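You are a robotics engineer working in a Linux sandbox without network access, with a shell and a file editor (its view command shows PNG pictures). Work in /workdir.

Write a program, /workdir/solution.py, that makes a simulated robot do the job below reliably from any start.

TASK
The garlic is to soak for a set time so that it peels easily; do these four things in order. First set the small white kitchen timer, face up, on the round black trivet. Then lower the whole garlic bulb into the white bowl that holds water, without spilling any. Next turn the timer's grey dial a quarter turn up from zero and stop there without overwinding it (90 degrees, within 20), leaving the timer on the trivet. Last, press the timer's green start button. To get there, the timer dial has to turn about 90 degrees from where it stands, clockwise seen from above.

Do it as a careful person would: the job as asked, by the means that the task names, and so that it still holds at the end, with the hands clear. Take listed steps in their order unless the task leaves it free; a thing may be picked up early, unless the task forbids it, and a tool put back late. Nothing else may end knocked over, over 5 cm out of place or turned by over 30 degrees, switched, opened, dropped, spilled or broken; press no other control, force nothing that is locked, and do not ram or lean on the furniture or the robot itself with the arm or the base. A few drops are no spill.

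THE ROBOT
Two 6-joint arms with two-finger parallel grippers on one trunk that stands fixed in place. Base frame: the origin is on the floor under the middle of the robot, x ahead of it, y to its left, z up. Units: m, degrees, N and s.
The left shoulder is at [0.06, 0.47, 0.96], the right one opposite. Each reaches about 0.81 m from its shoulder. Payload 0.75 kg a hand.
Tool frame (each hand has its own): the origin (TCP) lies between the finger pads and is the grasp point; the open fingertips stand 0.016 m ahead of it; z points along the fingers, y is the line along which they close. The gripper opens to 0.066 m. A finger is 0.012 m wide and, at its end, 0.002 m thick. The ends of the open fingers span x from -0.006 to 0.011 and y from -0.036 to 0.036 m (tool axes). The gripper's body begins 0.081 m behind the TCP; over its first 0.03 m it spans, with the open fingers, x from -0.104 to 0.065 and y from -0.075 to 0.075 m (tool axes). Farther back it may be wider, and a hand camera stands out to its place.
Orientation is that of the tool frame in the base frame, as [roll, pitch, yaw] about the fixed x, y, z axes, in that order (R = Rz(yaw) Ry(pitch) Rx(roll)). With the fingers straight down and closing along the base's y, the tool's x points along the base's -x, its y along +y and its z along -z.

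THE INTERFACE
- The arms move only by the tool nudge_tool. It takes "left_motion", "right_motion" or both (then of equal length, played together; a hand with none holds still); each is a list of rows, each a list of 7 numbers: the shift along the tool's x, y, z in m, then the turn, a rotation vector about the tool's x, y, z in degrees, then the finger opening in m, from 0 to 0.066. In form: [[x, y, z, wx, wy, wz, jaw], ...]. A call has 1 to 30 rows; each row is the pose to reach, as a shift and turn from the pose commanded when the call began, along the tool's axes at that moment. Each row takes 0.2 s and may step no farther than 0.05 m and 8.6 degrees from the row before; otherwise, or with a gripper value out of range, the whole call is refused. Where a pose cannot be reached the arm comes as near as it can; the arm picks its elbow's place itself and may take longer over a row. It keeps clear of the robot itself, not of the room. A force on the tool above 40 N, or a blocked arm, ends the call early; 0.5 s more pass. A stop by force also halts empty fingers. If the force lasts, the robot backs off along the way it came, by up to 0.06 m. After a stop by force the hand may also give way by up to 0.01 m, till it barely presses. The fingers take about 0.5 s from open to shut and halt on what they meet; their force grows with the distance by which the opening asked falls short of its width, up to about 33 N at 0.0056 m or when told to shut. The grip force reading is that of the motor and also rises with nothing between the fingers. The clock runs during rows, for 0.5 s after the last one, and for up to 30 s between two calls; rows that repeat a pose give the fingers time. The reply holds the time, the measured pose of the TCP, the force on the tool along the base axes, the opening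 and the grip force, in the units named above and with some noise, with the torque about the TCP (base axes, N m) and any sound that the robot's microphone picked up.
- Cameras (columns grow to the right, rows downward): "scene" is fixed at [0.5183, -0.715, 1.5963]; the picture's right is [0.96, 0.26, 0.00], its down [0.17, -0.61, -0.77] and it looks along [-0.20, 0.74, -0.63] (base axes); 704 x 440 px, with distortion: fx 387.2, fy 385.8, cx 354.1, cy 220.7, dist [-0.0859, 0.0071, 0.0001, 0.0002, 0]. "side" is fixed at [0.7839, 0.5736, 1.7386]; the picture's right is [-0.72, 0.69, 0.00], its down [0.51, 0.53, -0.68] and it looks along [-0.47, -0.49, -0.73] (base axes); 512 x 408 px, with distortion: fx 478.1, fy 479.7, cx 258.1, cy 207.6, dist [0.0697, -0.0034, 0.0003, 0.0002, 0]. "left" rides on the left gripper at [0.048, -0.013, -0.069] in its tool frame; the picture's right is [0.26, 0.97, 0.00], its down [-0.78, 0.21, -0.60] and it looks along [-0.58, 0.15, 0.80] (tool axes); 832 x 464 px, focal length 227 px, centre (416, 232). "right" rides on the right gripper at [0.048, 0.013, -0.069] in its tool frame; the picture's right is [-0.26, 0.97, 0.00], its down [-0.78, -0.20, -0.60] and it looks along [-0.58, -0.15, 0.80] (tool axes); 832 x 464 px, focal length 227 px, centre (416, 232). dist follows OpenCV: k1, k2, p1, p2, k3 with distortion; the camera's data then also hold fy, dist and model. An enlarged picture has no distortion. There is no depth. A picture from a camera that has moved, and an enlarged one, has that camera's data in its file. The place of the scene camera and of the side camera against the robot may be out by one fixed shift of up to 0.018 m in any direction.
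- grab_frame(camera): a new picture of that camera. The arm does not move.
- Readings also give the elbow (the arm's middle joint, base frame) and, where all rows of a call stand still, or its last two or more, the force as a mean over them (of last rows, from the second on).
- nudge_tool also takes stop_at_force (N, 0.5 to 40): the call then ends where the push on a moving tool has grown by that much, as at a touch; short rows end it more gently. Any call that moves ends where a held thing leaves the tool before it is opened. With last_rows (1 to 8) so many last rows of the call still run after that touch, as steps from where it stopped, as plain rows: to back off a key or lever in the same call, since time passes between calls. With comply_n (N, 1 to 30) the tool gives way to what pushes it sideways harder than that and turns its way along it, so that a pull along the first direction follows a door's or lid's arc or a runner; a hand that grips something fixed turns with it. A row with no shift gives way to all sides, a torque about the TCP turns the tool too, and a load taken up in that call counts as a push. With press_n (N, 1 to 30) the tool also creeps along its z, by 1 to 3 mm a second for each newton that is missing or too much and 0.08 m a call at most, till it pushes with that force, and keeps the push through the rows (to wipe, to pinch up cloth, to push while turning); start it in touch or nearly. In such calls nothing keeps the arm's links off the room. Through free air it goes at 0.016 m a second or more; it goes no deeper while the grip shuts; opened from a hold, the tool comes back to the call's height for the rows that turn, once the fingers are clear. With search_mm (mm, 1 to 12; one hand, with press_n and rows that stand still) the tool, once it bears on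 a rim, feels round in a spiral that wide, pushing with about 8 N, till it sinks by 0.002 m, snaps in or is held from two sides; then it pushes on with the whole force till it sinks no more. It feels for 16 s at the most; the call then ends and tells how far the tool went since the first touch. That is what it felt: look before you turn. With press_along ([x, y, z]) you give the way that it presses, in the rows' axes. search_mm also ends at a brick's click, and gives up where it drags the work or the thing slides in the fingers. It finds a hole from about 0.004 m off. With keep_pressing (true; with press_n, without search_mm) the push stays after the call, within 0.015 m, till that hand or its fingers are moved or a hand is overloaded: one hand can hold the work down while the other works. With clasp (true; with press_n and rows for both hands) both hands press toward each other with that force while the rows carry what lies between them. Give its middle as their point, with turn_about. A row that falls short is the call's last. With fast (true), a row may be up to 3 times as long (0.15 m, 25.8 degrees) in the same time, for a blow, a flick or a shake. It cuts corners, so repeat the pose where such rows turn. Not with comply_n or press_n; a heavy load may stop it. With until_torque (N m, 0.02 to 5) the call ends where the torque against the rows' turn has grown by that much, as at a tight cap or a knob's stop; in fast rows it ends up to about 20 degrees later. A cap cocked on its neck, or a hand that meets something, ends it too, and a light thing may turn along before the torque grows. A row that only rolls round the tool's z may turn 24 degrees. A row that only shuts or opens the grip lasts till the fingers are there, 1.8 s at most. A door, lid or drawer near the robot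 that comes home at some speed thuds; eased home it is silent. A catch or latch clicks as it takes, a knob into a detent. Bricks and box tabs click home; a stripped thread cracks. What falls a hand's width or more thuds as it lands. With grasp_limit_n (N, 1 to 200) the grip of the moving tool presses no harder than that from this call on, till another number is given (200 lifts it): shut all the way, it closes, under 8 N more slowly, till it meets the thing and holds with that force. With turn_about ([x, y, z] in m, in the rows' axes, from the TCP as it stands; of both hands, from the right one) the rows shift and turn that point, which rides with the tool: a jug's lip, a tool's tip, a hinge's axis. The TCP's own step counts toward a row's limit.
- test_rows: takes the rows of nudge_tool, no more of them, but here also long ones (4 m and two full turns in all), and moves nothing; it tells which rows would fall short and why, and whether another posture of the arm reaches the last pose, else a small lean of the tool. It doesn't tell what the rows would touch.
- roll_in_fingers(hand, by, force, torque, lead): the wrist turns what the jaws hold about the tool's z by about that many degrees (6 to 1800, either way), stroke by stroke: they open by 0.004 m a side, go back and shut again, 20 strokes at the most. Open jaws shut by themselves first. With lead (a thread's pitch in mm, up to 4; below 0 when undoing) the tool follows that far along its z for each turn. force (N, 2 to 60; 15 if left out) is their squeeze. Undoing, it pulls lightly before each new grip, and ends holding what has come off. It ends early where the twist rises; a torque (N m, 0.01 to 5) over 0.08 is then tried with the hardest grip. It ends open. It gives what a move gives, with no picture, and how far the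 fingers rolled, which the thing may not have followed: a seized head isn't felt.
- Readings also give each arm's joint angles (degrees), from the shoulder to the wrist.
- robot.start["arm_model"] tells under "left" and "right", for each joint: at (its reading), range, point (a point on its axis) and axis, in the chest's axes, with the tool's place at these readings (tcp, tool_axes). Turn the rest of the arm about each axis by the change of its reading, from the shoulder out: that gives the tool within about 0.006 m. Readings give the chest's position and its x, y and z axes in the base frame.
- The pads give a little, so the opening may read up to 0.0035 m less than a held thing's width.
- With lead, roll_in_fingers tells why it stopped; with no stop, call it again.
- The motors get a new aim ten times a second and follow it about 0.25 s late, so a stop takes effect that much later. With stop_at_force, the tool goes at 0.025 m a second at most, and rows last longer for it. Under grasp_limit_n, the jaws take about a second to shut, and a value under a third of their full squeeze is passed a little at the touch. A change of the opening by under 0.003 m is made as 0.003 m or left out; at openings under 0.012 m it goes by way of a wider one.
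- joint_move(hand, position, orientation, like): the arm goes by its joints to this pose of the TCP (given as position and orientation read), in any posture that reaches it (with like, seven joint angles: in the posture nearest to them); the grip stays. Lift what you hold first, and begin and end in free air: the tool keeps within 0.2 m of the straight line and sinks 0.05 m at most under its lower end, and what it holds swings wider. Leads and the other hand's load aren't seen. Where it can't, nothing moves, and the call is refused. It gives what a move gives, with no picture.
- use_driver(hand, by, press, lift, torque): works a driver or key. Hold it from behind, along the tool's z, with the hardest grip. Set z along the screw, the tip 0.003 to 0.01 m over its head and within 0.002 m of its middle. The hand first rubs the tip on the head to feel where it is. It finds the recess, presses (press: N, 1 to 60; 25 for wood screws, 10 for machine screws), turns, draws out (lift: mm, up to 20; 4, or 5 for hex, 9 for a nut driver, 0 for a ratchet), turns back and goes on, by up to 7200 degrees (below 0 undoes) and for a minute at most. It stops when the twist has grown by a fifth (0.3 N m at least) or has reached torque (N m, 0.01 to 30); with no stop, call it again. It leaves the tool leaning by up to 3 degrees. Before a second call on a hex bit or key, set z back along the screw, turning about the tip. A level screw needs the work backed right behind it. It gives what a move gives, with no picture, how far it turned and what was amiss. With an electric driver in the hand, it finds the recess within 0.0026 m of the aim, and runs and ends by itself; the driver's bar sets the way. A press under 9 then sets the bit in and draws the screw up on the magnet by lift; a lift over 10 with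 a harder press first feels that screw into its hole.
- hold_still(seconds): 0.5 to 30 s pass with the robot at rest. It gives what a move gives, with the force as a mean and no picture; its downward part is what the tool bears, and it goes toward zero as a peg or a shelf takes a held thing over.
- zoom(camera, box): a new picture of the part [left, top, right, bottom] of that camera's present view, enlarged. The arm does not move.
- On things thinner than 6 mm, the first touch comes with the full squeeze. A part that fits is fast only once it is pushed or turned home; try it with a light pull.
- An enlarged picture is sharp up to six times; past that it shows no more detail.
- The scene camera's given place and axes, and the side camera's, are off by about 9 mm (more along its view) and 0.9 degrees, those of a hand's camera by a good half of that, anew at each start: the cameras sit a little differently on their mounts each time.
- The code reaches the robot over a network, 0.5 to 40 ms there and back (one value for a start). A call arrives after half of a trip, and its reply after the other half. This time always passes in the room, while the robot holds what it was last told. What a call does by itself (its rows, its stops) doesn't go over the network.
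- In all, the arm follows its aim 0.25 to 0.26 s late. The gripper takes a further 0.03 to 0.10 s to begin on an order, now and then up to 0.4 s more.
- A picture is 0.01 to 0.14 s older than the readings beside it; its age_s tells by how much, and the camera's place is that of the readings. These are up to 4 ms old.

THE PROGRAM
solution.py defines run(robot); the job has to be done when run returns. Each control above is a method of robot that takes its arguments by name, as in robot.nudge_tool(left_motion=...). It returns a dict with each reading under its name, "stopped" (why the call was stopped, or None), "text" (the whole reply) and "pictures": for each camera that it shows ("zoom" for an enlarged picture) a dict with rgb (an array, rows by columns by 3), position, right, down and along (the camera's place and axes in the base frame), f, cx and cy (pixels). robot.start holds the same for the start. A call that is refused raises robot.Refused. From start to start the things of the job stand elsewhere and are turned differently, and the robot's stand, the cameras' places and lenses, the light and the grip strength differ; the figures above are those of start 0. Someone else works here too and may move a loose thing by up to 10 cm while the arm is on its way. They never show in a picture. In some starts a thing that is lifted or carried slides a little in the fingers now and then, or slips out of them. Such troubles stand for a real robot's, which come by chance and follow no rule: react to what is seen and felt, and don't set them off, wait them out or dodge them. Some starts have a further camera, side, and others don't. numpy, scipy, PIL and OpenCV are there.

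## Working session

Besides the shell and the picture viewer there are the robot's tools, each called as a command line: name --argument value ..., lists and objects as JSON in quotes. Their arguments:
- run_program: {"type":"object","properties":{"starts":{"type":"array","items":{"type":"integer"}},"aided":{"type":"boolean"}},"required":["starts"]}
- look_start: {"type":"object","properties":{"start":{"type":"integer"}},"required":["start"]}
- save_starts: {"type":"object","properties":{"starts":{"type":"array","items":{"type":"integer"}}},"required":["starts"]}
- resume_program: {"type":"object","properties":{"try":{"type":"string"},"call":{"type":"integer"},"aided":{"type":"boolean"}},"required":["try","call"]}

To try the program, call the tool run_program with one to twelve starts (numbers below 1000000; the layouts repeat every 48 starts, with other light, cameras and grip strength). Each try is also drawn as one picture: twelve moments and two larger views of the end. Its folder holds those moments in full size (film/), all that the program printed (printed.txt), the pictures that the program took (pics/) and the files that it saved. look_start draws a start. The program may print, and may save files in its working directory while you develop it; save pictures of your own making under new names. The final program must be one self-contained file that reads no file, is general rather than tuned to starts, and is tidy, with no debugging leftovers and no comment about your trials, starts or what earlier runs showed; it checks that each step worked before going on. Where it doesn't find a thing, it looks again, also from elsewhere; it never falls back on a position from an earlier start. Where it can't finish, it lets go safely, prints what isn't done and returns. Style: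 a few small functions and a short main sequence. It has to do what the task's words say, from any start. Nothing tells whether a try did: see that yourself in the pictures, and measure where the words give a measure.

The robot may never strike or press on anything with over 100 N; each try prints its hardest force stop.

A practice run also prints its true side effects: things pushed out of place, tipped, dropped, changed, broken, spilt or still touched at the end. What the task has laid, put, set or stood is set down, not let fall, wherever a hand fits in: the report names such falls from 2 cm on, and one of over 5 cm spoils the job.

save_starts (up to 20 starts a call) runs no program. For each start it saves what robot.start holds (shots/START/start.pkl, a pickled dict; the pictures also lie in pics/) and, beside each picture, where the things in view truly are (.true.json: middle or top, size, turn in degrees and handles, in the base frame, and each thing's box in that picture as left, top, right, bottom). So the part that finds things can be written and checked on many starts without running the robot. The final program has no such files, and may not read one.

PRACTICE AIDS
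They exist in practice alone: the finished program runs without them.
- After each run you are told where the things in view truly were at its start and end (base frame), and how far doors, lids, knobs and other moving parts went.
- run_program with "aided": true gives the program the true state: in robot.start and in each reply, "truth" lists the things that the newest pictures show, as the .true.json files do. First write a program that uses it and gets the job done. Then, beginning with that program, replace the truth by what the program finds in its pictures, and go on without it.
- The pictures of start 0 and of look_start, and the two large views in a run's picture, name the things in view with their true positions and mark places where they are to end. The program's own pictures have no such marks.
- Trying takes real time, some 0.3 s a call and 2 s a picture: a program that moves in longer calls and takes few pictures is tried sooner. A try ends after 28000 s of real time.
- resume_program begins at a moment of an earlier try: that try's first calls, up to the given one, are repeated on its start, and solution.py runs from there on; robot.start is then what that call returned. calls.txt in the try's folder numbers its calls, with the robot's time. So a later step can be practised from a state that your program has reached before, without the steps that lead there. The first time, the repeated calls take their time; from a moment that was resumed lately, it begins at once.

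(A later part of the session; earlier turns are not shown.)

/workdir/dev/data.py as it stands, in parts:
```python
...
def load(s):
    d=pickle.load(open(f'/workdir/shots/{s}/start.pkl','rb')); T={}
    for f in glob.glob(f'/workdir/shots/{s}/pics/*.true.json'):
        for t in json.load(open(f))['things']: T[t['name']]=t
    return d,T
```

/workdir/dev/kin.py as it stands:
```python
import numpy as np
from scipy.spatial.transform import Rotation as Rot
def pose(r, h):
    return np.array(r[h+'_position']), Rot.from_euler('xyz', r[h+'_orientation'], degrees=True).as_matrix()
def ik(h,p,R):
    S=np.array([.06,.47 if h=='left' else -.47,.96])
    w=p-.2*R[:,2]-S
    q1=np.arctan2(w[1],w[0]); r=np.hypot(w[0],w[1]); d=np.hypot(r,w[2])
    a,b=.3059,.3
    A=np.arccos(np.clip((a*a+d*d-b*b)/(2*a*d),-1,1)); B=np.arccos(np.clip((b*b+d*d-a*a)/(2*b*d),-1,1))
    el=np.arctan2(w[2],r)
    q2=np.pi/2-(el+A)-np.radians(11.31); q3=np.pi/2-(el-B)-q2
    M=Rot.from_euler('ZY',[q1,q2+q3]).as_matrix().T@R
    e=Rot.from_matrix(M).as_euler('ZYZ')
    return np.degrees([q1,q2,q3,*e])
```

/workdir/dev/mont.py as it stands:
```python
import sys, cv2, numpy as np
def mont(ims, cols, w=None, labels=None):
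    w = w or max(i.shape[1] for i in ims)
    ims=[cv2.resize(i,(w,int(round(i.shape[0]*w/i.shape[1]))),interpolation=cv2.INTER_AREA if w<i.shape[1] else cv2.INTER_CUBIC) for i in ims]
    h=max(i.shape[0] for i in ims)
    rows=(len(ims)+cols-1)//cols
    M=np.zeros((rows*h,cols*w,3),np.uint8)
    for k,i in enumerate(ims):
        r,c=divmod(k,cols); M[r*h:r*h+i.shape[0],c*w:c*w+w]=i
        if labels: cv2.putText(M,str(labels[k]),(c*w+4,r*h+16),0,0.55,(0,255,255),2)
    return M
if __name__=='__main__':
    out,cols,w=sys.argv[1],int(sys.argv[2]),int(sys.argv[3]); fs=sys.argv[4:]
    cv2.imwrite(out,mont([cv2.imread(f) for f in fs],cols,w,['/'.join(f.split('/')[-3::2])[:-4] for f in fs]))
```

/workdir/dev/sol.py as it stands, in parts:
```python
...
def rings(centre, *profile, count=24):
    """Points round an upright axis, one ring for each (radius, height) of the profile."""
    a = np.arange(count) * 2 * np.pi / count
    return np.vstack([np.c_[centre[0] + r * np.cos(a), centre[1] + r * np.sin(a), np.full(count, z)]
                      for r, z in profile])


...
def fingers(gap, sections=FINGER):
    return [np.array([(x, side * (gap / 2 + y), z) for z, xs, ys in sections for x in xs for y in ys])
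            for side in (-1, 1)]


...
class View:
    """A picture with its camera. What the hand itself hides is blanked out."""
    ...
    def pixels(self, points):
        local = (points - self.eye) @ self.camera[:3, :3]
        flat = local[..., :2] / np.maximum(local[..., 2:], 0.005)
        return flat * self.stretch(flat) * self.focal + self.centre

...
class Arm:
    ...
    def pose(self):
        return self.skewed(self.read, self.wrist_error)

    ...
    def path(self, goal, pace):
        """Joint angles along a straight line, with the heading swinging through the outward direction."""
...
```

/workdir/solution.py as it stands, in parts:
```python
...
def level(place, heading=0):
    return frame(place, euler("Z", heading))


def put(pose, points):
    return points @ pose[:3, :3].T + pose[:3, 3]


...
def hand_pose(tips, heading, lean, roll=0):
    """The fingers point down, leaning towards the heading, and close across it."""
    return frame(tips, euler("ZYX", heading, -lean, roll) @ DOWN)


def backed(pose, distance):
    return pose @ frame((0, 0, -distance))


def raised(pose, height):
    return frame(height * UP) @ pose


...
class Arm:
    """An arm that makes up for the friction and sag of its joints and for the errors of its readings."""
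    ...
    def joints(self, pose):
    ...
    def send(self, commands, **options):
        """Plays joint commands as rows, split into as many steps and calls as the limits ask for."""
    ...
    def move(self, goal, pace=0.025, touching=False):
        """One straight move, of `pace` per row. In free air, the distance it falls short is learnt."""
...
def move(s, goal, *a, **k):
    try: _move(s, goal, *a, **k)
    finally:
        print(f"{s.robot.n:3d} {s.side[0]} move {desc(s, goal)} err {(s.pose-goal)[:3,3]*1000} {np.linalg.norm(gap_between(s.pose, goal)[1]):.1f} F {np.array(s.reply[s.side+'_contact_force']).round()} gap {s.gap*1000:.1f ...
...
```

```bash
cd /workdir; tail -n +14 $(ls -d runs/*_start0 | tail -1)/trace.txt | cut -c1-330
```

```text
 12 r look timer off 2.1 [ 450 -333  945] tilt 0.3 yaw -68 true-err [0.  3.6] -3.1 wr [-2.3  1.7 -0.8]
 13 r look timer off 0.4 [ 450 -334  944] tilt 0.2 yaw -68 true-err [0.4 3.4] -3.1 wr [-2.4  1.8 -0.8]
    dial -0.7 {'now': 0.0}
 14 r move [ 421 -331 1011] sw1 ln8 err [-2.4  0.2 -3.9] 0.3 F [-14.  -6.  -8.] gap 66.1 
 15 r look timer off 1.0 [ 449 -333  943] tilt 0.2 yaw -68 true-err [-0.5  3.5] -2.6 wr [-2.2  1.7 -1.3]
 16 r move [ 425 -329  972] sw2 ln8 err [ 2.8 -0.1  3.5] 0.4 F [ 3. -0.  8.] gap 66.1 
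 17 r move [ 425 -329  972] sw2 ln8 err [ 0.   0.4 -0.7] 0.1 F [ 4. -0.  7.] gap 66.1 
 18 r look timer off 0.2 [ 449 -334  942] tilt 0.0 yaw -67 true-err [-0.7  3.4] -2.5 wr [-2.2  1.7 -1.3]
 19 r grip 23 -> 22.7 0.1N
 20 r move [ 427 -328  950] sw2 ln8 err [-0.4 -0.1  1.4] 0.1 F [3. 1. 7.] gap 22.7 
 21 r grip 0 -> 5.9 33.2N
 22 r move [ 427 -328  985] sw2 ln8 err [-2.  -0.2 -2.7] 0.7 F [  1.   0. -11.] gap 5.9 
 23 r look timer off inf [ 449 -334  942] tilt 0.0 yaw -67 true-err [1.3 3.4] -2.5 wr [-2.2  1.7 -1.3]
 24 r move [ 488 -102  985] sw35 ln8 err [ 0.6 -0.1  1.7] 1.1 F [-25. -21. -12.] gap 5.9 
 25 r move [ 488 -102  985] sw35 ln8 err [-1.   1.8  0.4] 0.5 F [-25. -19. -11.] gap 5.9 
 26 r look timer off 1.5 [504 -87 973] tilt 8.9 yaw -14 true-err [-1.1  6.4] -1.9 wr [-2.2  1.7 -1.3]
 27 r move [ 488 -102  975] sw35 ln8 err [0.1 2.4 3.8] 0.4 F [27. 22. 10.] gap 5.9 
 28 r move [ 488 -102  975] sw35 ln8 err [0.2 1.4 2.8] 1.0 F [26. 23. 10.] gap 5.9 
 29 r move [ 488 -102  975] sw35 ln8 err [ 0.6 -0.6  2.8] 0.4 F [-25. -18.  -6.] gap 5.9 
 30 r move [ 488 -102  964] sw35 ln8 err [ 0.8 -3.4  6.3] 0.4 F [16. 13.  8.] gap 5.9 touch
 31 r grip 24 -> 24.1 0.0N
 32 r move [ 486 -112 1018] sw35 ln8 err [ 0.3 -1.8 -6.5] 1.2 F [-27. -20. -13.] gap 24.1 
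 33 r grip 66 -> 66.1 0.0N
 34 r move [ 477 -112 1041] sw0 ln20 err [ 1.1 -2.2 -4.8] 0.9 F [22. 17.  9.] gap 66.1 
 35 r look trivet off 8.2 [508 -96 938] tilt 0.0 true-err [0. 6.] [0.550000011920929]
 36 r move [ 478 -115 1063] sw0 ln20 err [-1.4 -0.9 -0.7] 0.4 F [-0.  0. -9.] gap 66.1 
 37 r look timer off 0.7 [506 -90 964] tilt 0.1 yaw -14 true-err [-1.  5.] -1.8 wr [-2.2  1.7 -1.6]
 38 r move [ 300 -470 1180] sw0 ln-0 err [ 1.2 -2.9  1.1] 0.7 F [  1.   2. -10.] gap 66.1 
 39 l move [ 495  421 1094] sw0 ln16 err [0.3 1.  0.5] 0.4 F [-15.   2.  -6.] gap 66.1 
 40 l look bowl off inf [525 418 988] tilt 0.0 true-err [ 6.  58.1] []
 41 l move [ 300  470 1180] sw0 ln-0 err [2.1 1.3 0. ] 0.2 F [ 2. -1. -7.] gap 66.1 
spot bowl [525 418 988] tilt 0.0 true-err [ 6.  58.1]
 43 l move [ 495  421 1094] sw0 ln16 err [-2.7 -0.7  1.2] 0.1 F [-15.   2.  -8.] gap 66.1 
 44 l look bowl off 64.6 [518 354 990] tilt 3.2 true-err [-1.4 -6.1] []
 45 l move [ 488  361 1095] sw0 ln16 err [-0.5 -0.8 -1. ] 0.5 F [-13.   4.  -8.] gap 66.1 
 46 l look bowl off 2.0 [516 355 987] tilt 3.3 true-err [-3.1 -5.1] []
 47 l move [ 488  175 1046] sw0 ln16 err [ 1.2  0.6 -0.8] 0.3 F [-17.  12. -10.] gap 66.1 
 48 l look garlic off 45.2 [502 114 943] tilt 0.0 true-err [-5.3 -1.6] []
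 49 l move [ 478  133 1049] sw0 ln16 err [-0.4 -0.5  0.2] 0.3 F [-8.  7. -2.] gap 66.1 
 50 l look garlic off 1.6 [500 113 941] tilt 0.0 true-err [-6.6 -2.6] []
 51 l move [490 122 988] sw0 ln16 err [-0.3  0.4  3. ] 0.4 F [ 2. -2.  7.] gap 66.1 
 52 l look garlic off 3.5 [502 116 940] tilt 0.0 true-err [-4.7  0.3] []
 53 l move [500 118 951] sw-0 ln16 err [-0.4 -1.6 -0.8] 0.2 F [-1.  0.  5.] gap 66.1 
 54 l look garlic off 2.2 [504 118 939] tilt 0.0 true-err [-3.   1.8] []
 55 l grip 66 -> 66.1 0.1N
 56 l move [506 116 929] sw-1 ln16 err [ 0.5  1.3 -3.4] 0.3 F [ 5. -5.  6.] gap 66.1 
 57 l move [506 116 929] sw-1 ln16 err [ 1.2  2.2 -1.3] 0.3 F [-17.  13.  -4.] gap 66.1 
 58 l move [506 116 929] sw-1 ln16 err [-0.9 -0.4  0.2] 0.2 F [-16.  14.  -4.] gap 66.1 
 59 l grip 0 -> 53.6 15.9N
 60 l move [ 505  115 1014] sw-1 ln16 err [ 0.1 -0.5  1.1] 0.4 F [-12.  11.  -5.] gap 53.6 
 61 l move [ 519  354 1016] sw0 ln18 err [ 0.6 -3.1  0.4] 0.7 F [17. -5.  2.] gap 53.6 
 62 l look bowl off inf [516 355 987] tilt 3.3 true-err [-3.1 -5.1] []
 63 l move [519 354 998] sw0 ln18 err [-2.3  0.9 -3.4] 0.4 F [ 3. -1.  6.] gap 53.6 
 64 l move [519 354 998] sw0 ln18 err [-0.3  0.5 -0.1] 0.5 F [-15.   4.  -6.] gap 53.6 
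 65 l move [519 354 953] sw0 ln18 err [ 1.1 -0.2  4.2] 0.2 F [1. 0. 6.] gap 53.6 
 66 l move [519 354 953] sw0 ln18 err [ 0.9 -1.  -0.4] 0.3 F [ 2. -1.  6.] gap 53.6 
 67 l move [519 354 942] sw0 ln18 err [-0.1  0.6  0.7] 0.3 F [ 0. -1.  6.] gap 53.6 touch
 68 l grip 66 -> 65.5 0.0N
 69 l move [ 492  362 1028] sw0 ln18 err [-1.2  1.  -0.4] 0.2 F [ 2.  1. -8.] gap 65.5 
 70 l move [ 486  362 1093] sw0 ln16 err [-0.6  0.5  1.1] 0.3 F [-15.   5. -11.] gap 65.5 
 71 l look bowl off 1.3 [515 354 987] tilt 3.3 true-err [-3.2 -4.8] []
 72 l move [ 300  470 1180] sw0 ln-0 err [-0.  -1.3  1.1] 0.7 F [ 3. -2. -5.] gap 65.5 
 73 r move [ 477 -114 1067] sw0 ln20 err [-3.1  3.8  5.4] 0.7 F [-18. -16.  -9.] gap 66.1 
 74 r look timer off 0.3 [506 -90 964] tilt 0.1 yaw -14 true-err [-1.   5.2] -1.9 wr [-2.2  1.7 -1.5]
 75 r look timer off 0.3 [506 -90 962] tilt 0.3 yaw -14 true-err [-0.8  5.3] -1.7 wr [-2.2  1.8 -1.6]
    dial 0.8 {'now': 0.5}
 76 r move [ 478 -114 1066] sw0 ln20 err [-2.7  3.7  0.4] 0.8 F [3. 3. 9.] gap 66.1 
 77 r look timer off 0.4 [506 -90 963] tilt 0.1 yaw -14 true-err [-1.1  5.1] -1.7 wr [-2.2  1.7 -1.7]
 78 r look timer off 0.6 [507 -90 962] tilt 0.2 yaw -14 true-err [-0.5  5. ] -2.1 wr [-2.3  1.8 -1.3]
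    dial -0.0 {'now': 0.5}
 79 r move [ 485 -116 1028] sw36 ln12 err [-0.3  0.3  0.8] 0.4 F [-25. -18. -13.] gap 66.1 
 80 r look timer off 0.1 [506 -90 963] tilt 0.2 yaw -13 true-err [-0.8  5.5] -1.2 wr [-2.   1.8 -2.1]
 81 r move [ 487 -108  992] sw37 ln12 err [ 0.2 -0.1 -5.6] 0.4 F [12.  8.  7.] gap 66.1 
 82 r move [ 487 -108  992] sw37 ln12 err [ 0.3 -0.3 -2. ] 0.4 F [-1. -0. -8.] gap 66.1 
 83 r look timer off 0.2 [506 -90 963] tilt 0.1 yaw -13 true-err [-0.8  5.2] -1.5 wr [-2.1  1.8 -1.9]
 84 r grip 23 -> 23.4 0.0N
 85 r move [ 488 -104  970] sw36 ln12 err [ 0.2 -0.3  6.8] 0.4 F [6. 5. 8.] gap 23.4 
 86 r move [ 488 -104  970] sw36 ln12 err [ 0.6 -0.1 -0.9] 0.4 F [15. 10. 15.] gap 23.1 
 87 r grip 0 -> 5.9 32.9N
 88 r move [ 489 -104  964] sw36 ln12 err [-0.1  0.5  5.1] 0.5 F [16. 12. 20.] gap 5.9 touch
 90 r move [ 488 -105  964] sw-54 ln12 err [-3.2  0.9  2.3] 0.4 F [-21. -20.  -1.] gap 5.9 touch
 91 r grip 24 -> 24.1 0.1N
 92 r move [ 475 -102 1016] sw-55 ln12 err [-2.6 -0.8 -0.6] 0.2 F [-22. -22. -12.] gap 24.1 
 93 r grip 66 -> 66.1 0.0N
 94 r move [ 478 -114 1066] sw0 ln20 err [ 0.5  0.3 -2.7] 0.5 F [21. 19. 11.] gap 66.1 
 95 r look timer off 15.2 [ 507 -105  963] tilt 0.3 yaw -62 true-err [-1.7  5. ] -1.3 wr [-2.1  1.8 -2.1]
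 96 r look timer off 0.5 [ 508 -104  962] tilt 0.3 yaw -62 true-err [-1.5  5.5] -1.3 wr [-2.1  1.8 -2.2]
    dial 42.9 {'now': 42.1}
 97 r move [ 478 -128 1065] sw0 ln20 err [-0.5  0.8 -0.5] 0.7 F [21. 18. 10.] gap 66.1 
 98 r look timer off 1.0 [ 508 -105  964] tilt 0.2 yaw -62 true-err [-1.2  4.5] -1.0 wr [-2.1  1.8 -2.4]
 99 r look timer off 0.7 [ 508 -105  963] tilt 0.1 yaw -62 true-err [-0.6  4.8] -1.1 wr [-2.1  1.8 -2.5]
    dial 42.8 {'now': 42.1}
100 r move [ 483 -113 1029] sw35 ln12 err [ 1.2 -0.6  1.8] 0.4 F [-24. -19. -13.] gap 66.1 
101 r look timer off 0.7 [ 508 -105  963] tilt 0.1 yaw -63 true-err [-1.1  4.7] -1.6 wr [-2.3  1.7 -2. ]
102 r move [ 484 -106  992] sw34 ln12 err [ 0.5 -0.3 -5.9] 0.5 F [-7. -6.  0.] gap 66.1 
103 r move [ 484 -106  992] sw34 ln12 err [1.9 0.7 5.3] 0.3 F [-2. -2. -9.] gap 66.1 
104 r move [ 484 -106  992] sw34 ln12 err [ 0.3 -0.4  3.2] 0.6 F [26. 20.  8.] gap 66.1 
105 r move [ 484 -106  992] sw34 ln12 err [0.  0.7 0.7] 0.4 F [1. 2. 7.] gap 66.1 
106 r look timer off 0.5 [ 508 -105  962] tilt 0.2 yaw -63 true-err [-1.   5.2] -1.6 wr [-2.3  1.7 -2.1]
107 r grip 46 -> 45.8 0.0N
108 r move [ 486 -101  970] sw34 ln12 err [-0.7 -1.  -3.8] 0.5 F [7. 3. 7.] gap 45.8 
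109 r move [ 486 -101  970] sw34 ln12 err [-0.6  0.1  2.1] 0.2 F [ 5.  3. -5.] gap 45.8 
110 r move [ 486 -101  970] sw34 ln12 err [0.1 0.6 1.8] 0.4 F [25. 21.  6.] gap 45.8 
111 r move [ 486 -101  970] sw34 ln12 err [-0.2  0.3 -4.5] 0.5 F [-22. -15.  -7.] gap 45.8 
112 r grip 0 -> 30.4 32.4N
113 r move [ 485 -100  960] sw34 ln12 err [ 0.1 -0.   5.5] 0.4 F [23. 18.  5.] gap 30.4 touch
114 r move [ 486 -100  960] sw-14 ln12 err [-0.4 -0.8  4.1] 0.4 F [-20. -18.   0.] gap 30.4 touch
115 r grip 48 -> 48.6 0.3N
116 r move [ 476 -106 1011] sw-14 ln12 err [-1.4 -2.4 -0.6] 0.3 F [ -2.  -3. -10.] gap 48.6 
117 r grip 66 -> 65.5 0.1N
118 r move [ 479 -129 1065] sw0 ln20 err [ 0.8  0.4 -1.9] 0.4 F [22. 17. 11.] gap 65.5 
119 r look timer off 17.1 [ 499 -119  963] tilt 0.2 yaw -103 true-err [-1.   4.7] -1.6 wr [-2.3  1.7 -2.2]
120 r look timer off 0.4 [ 499 -119  963] tilt 0.2 yaw -103 true-err [-0.7  4.9] -1.6 wr [-2.3  1.7 -2.1]
    dial 46.7 {'now': 49.0}
121 r move [ 476 -138 1068] sw0 ln16 err [-0.   1.1  3.9] 0.4 F [-22. -15. -14.] gap 65.5 
122 r look timer off 0.6 [ 499 -119  963] tilt 0.2 yaw -103 true-err [-1.1  4.5] -1.8 wr [-2.3  1.7 -2. ]
123 r look timer off 0.8 [ 500 -119  962] tilt 0.2 yaw -103 true-err [-0.4  4.9] -1.7 wr [-2.3  1.7 -2. ]
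    dial 47.2 {'now': 49.0}
124 r move [ 474 -108 1029] sw-11 ln12 err [-1.3  0.5  2.2] 0.2 F [-17. -15.  -8.] gap 65.5 
125 r look timer off 1.1 [ 499 -119  961] tilt 0.3 yaw -103 true-err [-1.4  4.8] -2.0 wr [-2.5  1.8 -1.7]
126 r move [ 480 -104  990] sw-11 ln12 err [-0.2  0.2  1.1] 0.5 F [5. 4. 7.] gap 65.5 
127 r look timer off 0.2 [ 498 -120  961] tilt 0.2 yaw -104 true-err [-1.6  4.4] -2.6 wr [-2.7  1.8 -1.2]
128 r grip 46 -> 45.5 0.0N
129 r move [ 484 -102  968] sw-12 ln12 err [ 1.  -0.2  0.2] 0.3 F [3. 4. 7.] gap 45.5 
130 r grip 0 -> 29.0 32.7N
131 r move [ 485 -102  964] sw-12 ln12 err [0.2 0.1 3.7] 0.6 F [14. 13. 20.] gap 29.0 touch
132 r move [ 485 -103  964] sw-55 ln12 err [ 2.3 -1.   2.5] 0.7 F [-18. -21.  -0.] gap 29.0 touch
133 r grip 47 -> 47.3 0.0N
134 r move [ 476 -101 1013] sw-55 ln12 err [ 0.3 -0.9 -3.8] 0.2 F [-20. -20. -12.] gap 47.3 
135 r grip 66 -> 66.1 0.1N
136 r move [ 475 -139 1067] sw0 ln16 err [-1.  -1.5 -4.2] 0.8 F [21. 17.  9.] gap 66.1 
137 r look timer off 3.9 [ 500 -123  963] tilt 0.2 yaw -110 true-err [-0.7  3.9] -2.6 wr [-2.7  1.8 -0.9]
138 r look timer off 0.5 [ 501 -123  962] tilt 0.2 yaw -110 true-err [-0.2  4.1] -2.6 wr [-2.7  1.8 -0.9]
    dial 84.0 {'now': 85.6}
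139 r move [ 477 -142 1068] sw0 ln16 err [-0.5  0.8  2.6] 0.2 F [ -2.  -1. -10.] gap 66.1 
140 r look timer off 0.4 [ 500 -123  963] tilt 0.2 yaw -110 true-err [-0.6  3.8] -2.9 wr [-2.7  1.9 -0.7]
141 r move [ 471 -139 1034] sw0 ln4 err [1.  0.3 0.2] 0.3 F [-24. -19. -14.] gap 66.1 
142 r look timer off 0.7 [ 501 -122  961] tilt 0.3 yaw -109 true-err [-0.3  4.5] -1.8 wr [-2.4  1.8 -1.7]
143 r move [ 474 -137  994] sw1 ln4 err [ 0.2 -0.4 -0.1] 0.4 F [26. 20.  9.] gap 66.1 
144 r look timer off 0.6 [ 500 -122  960] tilt 0.1 yaw -109 true-err [-1.   4.7] -1.7 wr [-2.3  1.8 -1.9]
145 r grip 0 -> 0.0 25.3N
146 r move [ 474 -136  971] sw1 ln4 err [0.5 1.3 2.9] 0.3 F [22. 16.  7.] gap 0.0 
147 r move [ 474 -136  971] sw1 ln4 err [0.2 1.1 1.1] 0.2 F [16. 13.  2.] gap 0.0 
148 r move [ 474 -136  971] sw1 ln4 err [-0.9 -0.  -3.7] 0.4 F [24. 19.  8.] gap 0.0 
149 r move [ 474 -136  971] sw1 ln4 err [-0.6 -1.   1.2] 0.4 F [-0. -1. -8.] gap 0.0 
   !! 150 None ['heard: click']
150 r move [ 474 -137  960] sw1 ln4 err [-0.  -0.4  5.3] 0.5 F [22. 18.  8.] gap 0.0 touch
time: 182.0
left_position: [0.2993, 0.4693, 1.203]
left_orientation: [-179.7, 1.4, 179.7]
left_contact_force: [0.4, -0.4, 0.3]
left_wrist_torque: [0.02, -0.02, -0.03]
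left_finger_gap: 0.0655
left_finger_force: 0.0
left_joint angles: [0.0, -17.2, 0.0, 79.7, 0.3, 116.1, -0.3]
left_elbow: [0.0279, 0.4701, 1.2641]
right_position: [0.4756, -0.1366, 0.9818]
right_orientation: [177.7, 6.1, -142.0]
right_contact_force: [21.6, 17.5, 8.5]
right_wrist_torque: [-0.28, 0.45, 0.02]
right_finger_gap: 0.0
right_finger_force: 25.8
right_joint angles: [37.9, 32.5, 0.0, 57.7, 2.3, 83.8, -0.4]
right_elbow: [0.2268, -0.34, 1.181]
right joints allow a turn about the tool's z of: [170.0, -170.0]
chest position: [-0.0002, 0.0001, 0.96]
chest axes: [[1.0, 0.0, 0.0001], [0.0, 1.0, 0.0], [-0.0001, 0.0, 1.0]]
heard: click
151 r move [ 474 -137  954] sw1 ln4 err [0.7 0.  9.5] 0.8 F [11.  7. 23.] gap 0.0 touch
time: 183.5
left_position: [0.2993, 0.4693, 1.203]
left_orientation: [-179.7, 1.4, 179.7]
left_contact_force: [0.6, -0.3, 1.2]
left_wrist_torque: [0.02, -0.02, 0.0]
left_finger_gap: 0.0655
left_finger_force: 0.1
left_joint angles: [0.0, -17.2, 0.0, 79.7, 0.3, 116.1, -0.3]
left_elbow: [0.0279, 0.4701, 1.2641]
right_position: [0.4762, -0.1362, 0.98]
right_orientation: [177.8, 6.4, -142.0]
right_contact_force: [10.8, 7.3, 22.6]
right_wrist_torque: [-0.44, 0.53, 0.03]
right_finger_gap: 0.0
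right_finger_force: 24.4
right_joint angles: [37.9, 32.5, 0.0, 58.0, 2.2, 83.1, -0.4]
right_elbow: [0.2268, -0.34, 1.181]
right joints allow a turn about the tool's z of: [170.0, -170.0]
chest position: [-0.0005, -0.0, 0.96]
chest axes: [[1.0, 0.0, 0.0004], [0.0, 1.0, 0.0001], [-0.0004, -0.0001, 1.0]]
152 r move [ 474 -137  948] sw1 ln4 err [ 1.3  0.5 15.4] 1.6 F [ 9.  8. 26.] gap 0.0 touch
time: 185.0
left_position: [0.2993, 0.4693, 1.203]
left_orientation: [-179.7, 1.4, 179.7]
left_contact_force: [0.4, 0.5, 0.6]
left_wrist_torque: [0.02, 0.0, -0.02]
left_finger_gap: 0.0655
left_finger_force: 0.0
left_joint angles: [0.0, -17.2, 0.0, 79.7, 0.3, 116.1, -0.3]
left_elbow: [0.0279, 0.4701, 1.2641]
right_position: [0.4766, -0.1359, 0.98]
right_orientation: [177.8, 7.2, -142.1]
right_contact_force: [9.0, 7.6, 26.0]
right_wrist_torque: [-0.6, 0.48, -0.02]
right_finger_gap: 0.0
right_finger_force: 24.8
right_joint angles: [37.9, 31.9, 0.0, 59.0, 2.2, 82.0, -0.4]
right_elbow: [0.225, -0.3411, 1.183]
right joints allow a turn about the tool's z of: [170.0, -170.0]
chest position: [-0.0005, 0.0001, 0.96]
chest axes: [[1.0, 0.0, 0.0005], [0.0, 1.0, 0.0], [-0.0005, 0.0, 1.0]]
153 r move [ 474 -137  942] sw1 ln4 err [ 1.6  0.8 21.7] 2.3 F [ 6.  4. 29.] gap 0.0 touch
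time: 186.9
left_position: [0.2993, 0.4693, 1.203]
left_orientation: [-179.7, 1.4, 179.7]
left_contact_force: [0.6, 0.6, 1.3]
left_wrist_torque: [0.0, 0.01, 0.03]
left_finger_gap: 0.0655
left_finger_force: 0.0
left_joint angles: [0.0, -17.2, 0.0, 79.7, 0.3, 116.1, -0.3]
left_elbow: [0.0279, 0.4701, 1.2641]
right_position: [0.4768, -0.1357, 0.9803]
right_orientation: [177.8, 7.9, -142.1]
right_contact_force: [5.6, 3.7, 29.0]
right_wrist_torque: [-0.63, 0.59, 0.03]
right_finger_gap: 0.0
right_finger_force: 25.1
right_joint angles: [37.9, 31.4, 0.0, 60.0, 2.2, 80.8, -0.4]
right_elbow: [0.223, -0.3431, 1.1851]
right joints allow a turn about the tool's z of: [170.0, -170.0]
chest position: [-0.0006, 0.0001, 0.96]
chest axes: [[1.0, 0.0, 0.0006], [0.0, 1.0, 0.0], [-0.0006, 0.0, 1.0]]
154 r move [ 471 -139 1022] sw1 ln4 err [ 1.   0.2 -2. ] 0.3 F [-24. -18. -13.] gap 0.0 
155 r grip 66 -> 66.1 0.0N
156 r move [ 476 -141 1066] sw0 ln16 err [ 0.1 -1.3 -0.7] 0.2 F [22. 18. 11.] gap 66.1 
157 r look timer off 2.5 [ 502 -121  963] tilt 0.3 yaw -109 true-err [-0.8  5. ] -1.7 wr [-2.3  1.8 -1.9]
158 r look timer off 0.3 [ 502 -121  962] tilt 0.1 yaw -109 true-err [-0.6  5.1] -1.9 wr [-2.3  1.8 -1.6]
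    dial 83.9 {'now': 85.6}
159 r move [ 300 -470 1180] sw0 ln-0 err [ 0.4 -1.8 -1.5] 0.6 F [  2.   1. -10.] gap 66.1 
```

View /workdir/runs/009_start0/film.png

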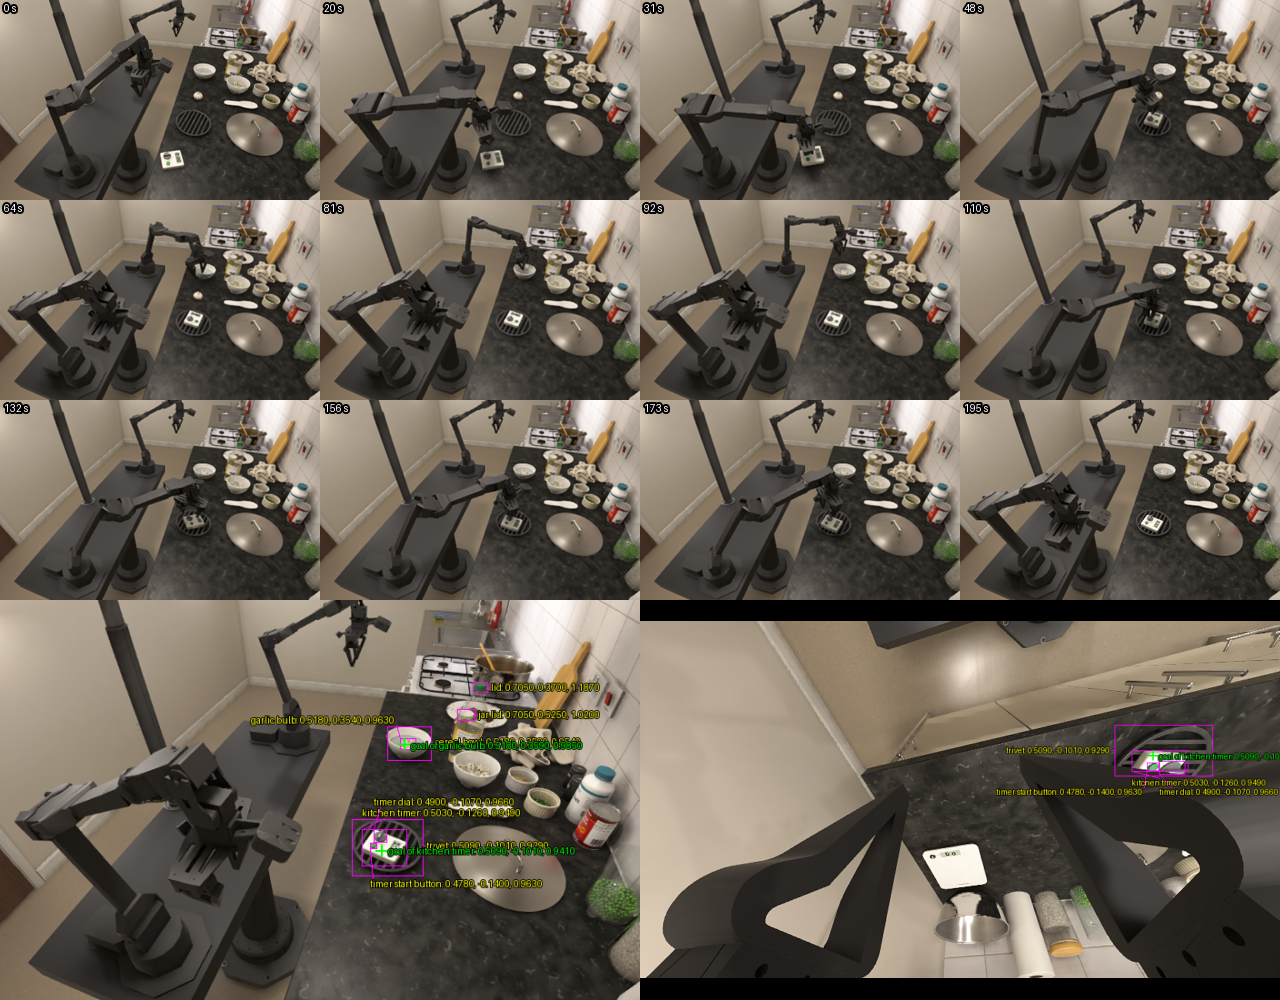

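```bash
cd /workdir; python3 dev/build.py solution.py; cat >> solution.py <<'EOF'

import pickle
def run(robot):
    a = Arm(robot, "right"); out=[]
    def rec(tag, r=None):
        if r: a.reply = r
        out.append((tag, a.reply["time"], a.command.copy(), a.joints(a.read), a.reply["right_contact_force"]))
    for r,lean in ((0.55,12),(0.40,8)):
        P = hand_pose(put(level(a.shoulder, 30), np.array([r,0,0.08])), 50, lean)
        a.move(raised(P,.04) if r<.5 else backed(P,.06)); rec("arrive")
        q = a.joints(P)
        for sg in (1,-1):
            d = sg*np.array([1,1,1,1,1,1.])
            a.send([q-3*d]); a.send([q]); rec("step")
            for t in (.5,.5,1,2,4,8): rec("hold", robot.hold_still(seconds=t))
        a.send([q-3*d]); a.send([q]); rec("step")
        for k in list(range(1,9))+list(range(7,-3,-1)):
            a.send([q+k*0.4]); rec("stair")
    pickle.dump(out, open("fr.pkl","wb"))
EOF
```

```text
(no output)
```

run_program --starts '[0,5]'

```text
start 0: the program ran to its end; ended at 120 s after 74 calls; force stops 0; side effects: none; picture: runs/010_start0/film.png
truly, at the start (base frame, m): kitchen timer middle [0.45, -0.337, 0.931], turned -65.0 degrees; trivet middle [0.508, -0.102, 0.929], turned 77.0 degrees; garlic bulb middle [0.507, 0.116, 0.946], turned 103.0 degrees; cereal bowl middle [0.519, 0.36, 0.954], turned -153.0 degrees; timer dial middle [0.428, -0.332, 0.948], turned to 0.0 degrees (shut 0.0, open 300.0); timer start button middle [0.441, -0.364, 0.945], slid to -0.0 (shut 0.0, open 0.002); lid middle [0.705, 0.37, 1.187], turned -120.0 degrees; jar lid middle [0.705, 0.525, 1.02], turned -130.0 degrees; sunflower oil bottle middle [0.705, 0.37, 1.056], turned -120.0 degrees
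truly, at the end (base frame, m): kitchen timer middle [0.45, -0.337, 0.931], turned -65.0 degrees; trivet middle [0.508, -0.102, 0.929], turned 77.0 degrees; garlic bulb middle [0.507, 0.116, 0.946], turned 103.0 degrees; cereal bowl middle [0.519, 0.36, 0.954], turned -153.0 degrees; timer dial middle [0.428, -0.332, 0.948], turned to 0.0 degrees (shut 0.0, open 300.0); timer start button middle [0.441, -0.364, 0.945], slid to -0.0 (shut 0.0, open 0.002); lid middle [0.705, 0.37, 1.187], turned -120.0 degrees; jar lid middle [0.705, 0.525, 1.02], turned -130.0 degrees; sunflower oil bottle middle [0.705, 0.37, 1.056], turned -120.0 degrees
truly, parts that move: timer dial turns from 0 (shut) to 300 (open) degrees: 0 at the start, 0 to 0 on the way, 0 at the end; timer start button slides from 0 (shut) to 2 (open) mm: -0 at the start, -0 to -0 on the way, -0 at the end

start 5: the program ran to its end; ended at 122 s after 74 calls; force stops 0; side effects: none; picture: runs/010_start5/film.png
truly, at the start (base frame, m): kitchen timer middle [0.643, -0.289, 0.931], turned -114.0 degrees; trivet middle [0.64, -0.13, 0.929], turned -90.0 degrees; garlic bulb middle [0.533, 0.014, 0.946], turned 58.0 degrees; cereal bowl middle [0.566, 0.231, 0.954], turned -178.0 degrees; timer dial middle [0.632, -0.269, 0.948], turned to 0.0 degrees (shut 0.0, open 300.0); timer start button middle [0.616, -0.3, 0.945], slid to -0.0 (shut 0.0, open 0.002)
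truly, at the end (base frame, m): kitchen timer middle [0.643, -0.289, 0.931], turned -114.0 degrees; trivet middle [0.64, -0.13, 0.929], turned -90.0 degrees; garlic bulb middle [0.533, 0.014, 0.946], turned 58.0 degrees; cereal bowl middle [0.566, 0.231, 0.954], turned -178.0 degrees; timer dial middle [0.632, -0.269, 0.948], turned to 0.0 degrees (shut 0.0, open 300.0); timer start button middle [0.616, -0.3, 0.945], slid to -0.0 (shut 0.0, open 0.002)
truly, parts that move: timer dial turns from 0 (shut) to 300 (open) degrees: 0 at the start, 0 to 0 on the way, 0 at the end; timer start button slides from 0 (shut) to 2 (open) mm: -0 at the start, -0 to -0 on the way, -0 at the end
```

```bash
cd /workdir; python3 - <<'EOF'
import pickle,glob,numpy as np
np.set_printoptions(precision=2,suppress=True,linewidth=200,floatmode='fixed',sign=' ')
A,B=[pickle.load(open(f,'rb')) for f in sorted(glob.glob('runs/*/fr.pkl'))]
for a,b in list(zip(A,B))[:34]+list(zip(A,B))[34:49]: print(a[0][:5].ljust(5),f'{a[1]:5.1f}',a[2]-a[3],b[2]-b[3])
EOF
```

```text
arriv   3.0 [ 0.09  0.17 -0.45 -0.23  0.22  0.01] [-0.34 -0.15 -0.73  1.31  0.03 -0.13]
step    4.9 [ 0.16  0.01  1.14 -0.02 -0.08  0.06] [-0.12 -0.56  1.14  1.10 -0.47  0.23]
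hold    5.9 [ 0.18 -0.41  1.24 -0.24 -0.60  0.09] [-0.14 -0.54  0.94  1.05 -0.42  0.22]
hold    7.0 [ 0.16 -0.39  1.21 -0.24 -0.58  0.07] [-0.17 -0.62  1.00  1.09 -0.50  0.20]
hold    8.5 [ 0.14 -0.50  1.34 -0.20 -0.69  0.05] [-0.20 -0.65  0.94  1.13 -0.50  0.18]
hold   11.0 [ 0.16 -0.54  1.32 -0.26 -0.77  0.07] [-0.19 -0.56  0.60  1.07 -0.38  0.20]
hold   15.5 [ 0.13 -0.59  1.24 -0.22 -0.73  0.06] [-0.24 -0.69  0.55  1.06 -0.42  0.17]
hold   24.0 [ 0.12 -0.54  0.89 -0.27 -0.56  0.07] [-0.24 -0.74  0.31  1.04 -0.35  0.18]
step   25.9 [-0.25 -2.60  0.21 -0.38 -0.73 -0.62] [-0.57 -2.77 -0.86  0.97 -0.18 -0.54]
hold   26.9 [-0.22 -2.51  0.34 -0.30 -0.62 -0.60] [-0.51 -2.80 -0.53  0.97 -0.27 -0.41]
hold   27.9 [-0.23 -2.59  0.60 -0.30 -0.79 -0.62] [-0.53 -2.83 -0.34  1.07 -0.39 -0.43]
hold   29.4 [-0.23 -2.35  0.35 -0.27 -0.56 -0.61] [-0.50 -2.70 -0.38  0.99 -0.30 -0.41]
hold   32.0 [-0.16 -2.43  0.78 -0.32 -0.82 -0.57] [-0.50 -2.71 -0.13  1.05 -0.41 -0.41]
hold   36.5 [-0.17 -2.39  1.03 -0.30 -0.89 -0.60] [-0.44 -2.51 -0.17  1.03 -0.26 -0.37]
hold   45.0 [-0.18 -1.99  0.73 -0.21 -0.64 -0.60] [-0.43 -2.16 -0.36  1.03 -0.09 -0.46]
step   46.9 [-0.10 -2.21 -0.71 -0.50 -0.26 -0.34] [-0.40 -2.76 -0.99  0.75 -0.26  0.00]
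stair  47.6 [-0.02 -1.40 -0.41  0.03  0.42 -0.15] [-0.26 -2.20 -0.14  1.27 -0.10  0.02]
stair  48.3 [ 0.21 -0.94  0.35 -0.14 -0.14  0.27] [-0.25 -1.82 -0.05  1.25 -0.05 -0.09]
stair  49.0 [ 0.08 -0.51  0.50  0.15 -0.06 -0.06] [-0.21 -1.42 -0.77  1.29  0.62 -0.21]
stair  49.8 [ 0.13 -0.25  0.74  0.12 -0.13  0.05] [-0.22 -0.99 -0.65  1.37  0.41  0.03]
stair  50.7 [ 0.23  0.17  0.03 -0.19  0.16  0.23] [-0.07 -0.76 -0.43  1.05  0.31  0.00]
stair  51.4 [ 0.13  0.00  0.27  0.02 -0.10 -0.01] [-0.07 -0.34 -0.43  1.21 -0.05  0.24]
stair  52.2 [ 0.18  0.33  0.46  0.04  0.14  0.30] [-0.17 -0.32 -0.18  1.29  0.07  0.11]
stair  53.0 [ 0.33  0.24 -0.14 -0.19  0.29  0.20] [-0.05 -0.39 -0.04  1.09 -0.10 -0.08]
stair  53.8 [-0.05 -0.44  0.65 -0.26 -0.50 -0.11] [-0.37 -0.84 -0.64  0.98 -0.17 -0.33]
stair  54.5 [-0.10 -0.57  0.34 -0.23 -0.42 -0.07] [-0.38 -1.28 -0.67  0.98 -0.28 -0.17]
stair  55.4 [-0.00 -1.11  0.65 -0.50 -0.62 -0.17] [-0.34 -1.47 -0.18  0.84 -0.46 -0.12]
stair  56.2 [-0.09 -1.41  0.50 -0.18 -0.53 -0.06] [-0.43 -1.91 -0.51  1.03  0.14 -0.29]
stair  56.9 [-0.12 -1.81  0.55 -0.15 -0.50 -0.35] [-0.44 -2.32 -0.27  1.13 -0.31 -0.28]
stair  57.8 [-0.04 -2.13  0.93 -0.27 -0.73 -0.18] [-0.43 -2.63  0.08  1.04 -0.50 -0.17]
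stair  58.6 [-0.10 -2.58  0.69 -0.29 -0.70 -0.10] [-0.36 -2.86  0.48  0.87 -0.75  0.08]
stair  59.3 [-0.09 -2.44  0.43 -0.24 -0.23 -0.26] [-0.35 -2.67 -0.10  0.86 -0.12 -0.09]
stair  60.0 [ 0.01 -2.63  0.55 -0.47 -0.44 -0.11] [-0.38 -2.87 -0.42  0.84 -0.34 -0.01]
stair  60.8 [ 0.09 -2.34  0.41 -0.53 -0.36  0.22] [-0.45 -2.65 -0.26  0.89 -0.01  0.06]
arriv  62.9 [ 0.33 -1.28  0.18 -0.38  0.54  0.31] [-0.62 -1.83  0.05  1.20  0.19 -0.38]
step   64.8 [ 0.37  0.67  0.53 -0.08  0.17  0.41] [-0.23  0.11  0.29  1.31  0.21 -0.43]
hold   65.8 [ 0.37  0.66  0.42 -0.23  0.12  0.43] [-0.22 -0.05  0.23  1.14  0.04 -0.38]
hold   66.8 [ 0.33  0.64  0.39 -0.18  0.09  0.40] [-0.20 -0.12  0.28  1.08 -0.06 -0.34]
hold   68.3 [ 0.34  0.58  0.36 -0.24  0.05  0.41] [-0.21 -0.04  0.10  1.08  0.03 -0.36]
hold   70.8 [ 0.32  0.58  0.24 -0.20  0.06  0.40] [-0.27 -0.09  0.08  1.12  0.02 -0.42]
hold   75.3 [ 0.30  0.52  0.16 -0.23 -0.01  0.49] [-0.27 -0.21  0.07  1.10 -0.08 -0.41]
hold   83.8 [ 0.24  0.43  0.02 -0.24 -0.01  0.44] [-0.29 -0.25 -0.09  1.08 -0.10 -0.42]
step   85.7 [ 0.16 -1.71 -0.36 -0.57 -0.62  0.22] [-0.86 -1.87 -0.91  1.06 -0.23 -0.99]
hold   86.7 [ 0.19 -1.72 -0.23 -0.47 -0.49  0.33] [-0.85 -1.93 -0.62  1.21 -0.31 -1.00]
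hold   87.8 [ 0.17 -1.67 -0.21 -0.41 -0.44  0.31] [-0.86 -1.87 -0.60  1.27 -0.25 -1.03]
hold   89.3 [ 0.20 -1.66 -0.11 -0.45 -0.45  0.33] [-0.81 -1.81 -0.53  1.20 -0.19 -0.97]
hold   91.8 [ 0.20 -1.50 -0.14 -0.43 -0.36  0.33] [-0.79 -1.75 -0.45  1.26 -0.21 -0.96]
hold   96.3 [ 0.20 -1.41  0.00 -0.40 -0.36  0.22] [-0.77 -1.61 -0.41  1.24 -0.09 -0.95]
hold  104.8 [ 0.27 -1.30  0.20 -0.42 -0.36  0.28] [-0.72 -1.44 -0.28  1.23 -0.07 -0.91]
```

```bash
cd /workdir; python3 - <<'EOF'
import sys; sys.path.insert(0,'dev')
import pickle,glob,numpy as np
from kin import *
np.set_printoptions(precision=2,suppress=True,linewidth=200)
for h in('left','right'):
  for f in sorted(glob.glob('runs/00[56]_start*/log.pkl'))[3:8]:
    D=[]
    for e in pickle.load(open(f,'rb')):
        if e['kind']=='go' and e['h']==h:
            q=np.delete(e['r'][h+'_joint angles'],2)*([1]*6 if h=='right' else [-1,1,1,-1,1,-1])
            if q[2]>30: D.append(ik(h,*pose(e['r'],h))-q)
    print(h,len(D),np.mean(D,0),np.std(D,0))
EOF
cat > dev/show.py <<'EOF'
import sys,pickle,cv2,numpy as np,glob; sys.path.insert(0,'/workdir/dev')
from mont import mont
import sol
def load(run):
    L=pickle.load(open(f'/workdir/runs/{run}/log.pkl','rb'))
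    L=[e for e in L if 'pic' in e]
    for e in L: e['pic']['rgb']=cv2.imdecode(e['pic']['rgb'],1)
    return L
def view(e): return sol.View(e['pic'],e['camera'],[sol.put(e['pose'],f) for f in sol.fingers(e['gap'])])
def draw(e):
    im=e['pic']['rgb'][...,::-1].copy(); v=view(e); n=e.get('name')
    if n:
        M={'timer':sol.TIMER,'garlic':sol.GARLIC,'bowl':sol.BOWL,'trivet':[(sol.rings((0,0),(.09,0)),)]}[n]
        for p in M: cv2.polylines(im,[cv2.convexHull(np.int32(v.pixels(sol.put(e['place'],p[0]))*16))],True,(0,0,255) if e['off']>1 else (0,255,0),1,cv2.LINE_AA,4)
    return im
if __name__=='__main__':
    ims=[];lab=[]
    for a in sys.argv[3:]:
        run,ns=a.split(':'); L=load(run)
        for n in map(int,ns.split(',')):
            e=[e for e in L if e['n']==n][0]; ims.append(draw(e)); lab.append(f"{run[4:]} {n} {e.get('name')}")
    cv2.imwrite('/workdir/pics/m1.png',mont(ims,int(sys.argv[1]),int(sys.argv[2]),lab))
EOF
python3 dev/build.py dev/sol.py; python3 dev/show.py 3 560 009_start0:18,23,26,35,40,54,62,71,120
```

```text
left 5 [ 0.   -0.1   0.02  0.03 -0.   -0.09] [0.07 0.02 0.03 0.1  0.04 0.09]
left 11 [ 0.02 -0.11  0.11 -0.01 -0.05 -0.01] [0.05 0.05 0.09 0.07 0.05 0.05]
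left 13 [ 0.02 -0.09  0.08 -0.03 -0.02 -0.03] [0.04 0.04 0.04 0.07 0.05 0.07]
left 13 [ 0.04 -0.12  0.09 -0.03 -0.03 -0.  ] [0.04 0.05 0.07 0.06 0.04 0.04]
left 12 [ 0.01 -0.09  0.08 -0.02 -0.02 -0.04] [0.02 0.04 0.05 0.04 0.04 0.04]
right 75 [-0.   -0.11  0.08  0.01 -0.01  0.05] [0.04 0.04 0.05 0.07 0.05 0.06]
right 11 [-0.   -0.17  0.2  -0.02 -0.09  0.04] [0.05 0.08 0.13 0.06 0.07 0.06]
right 12 [ 0.03 -0.12  0.12 -0.01 -0.04  0.07] [0.04 0.07 0.14 0.04 0.1  0.05]
right 13 [-0.01 -0.1   0.05  0.02  0.    0.04] [0.04 0.06 0.09 0.04 0.06 0.05]
right 12 [-0.01 -0.1   0.05  0.02  0.    0.06] [0.03 0.05 0.08 0.04 0.07 0.04]
```

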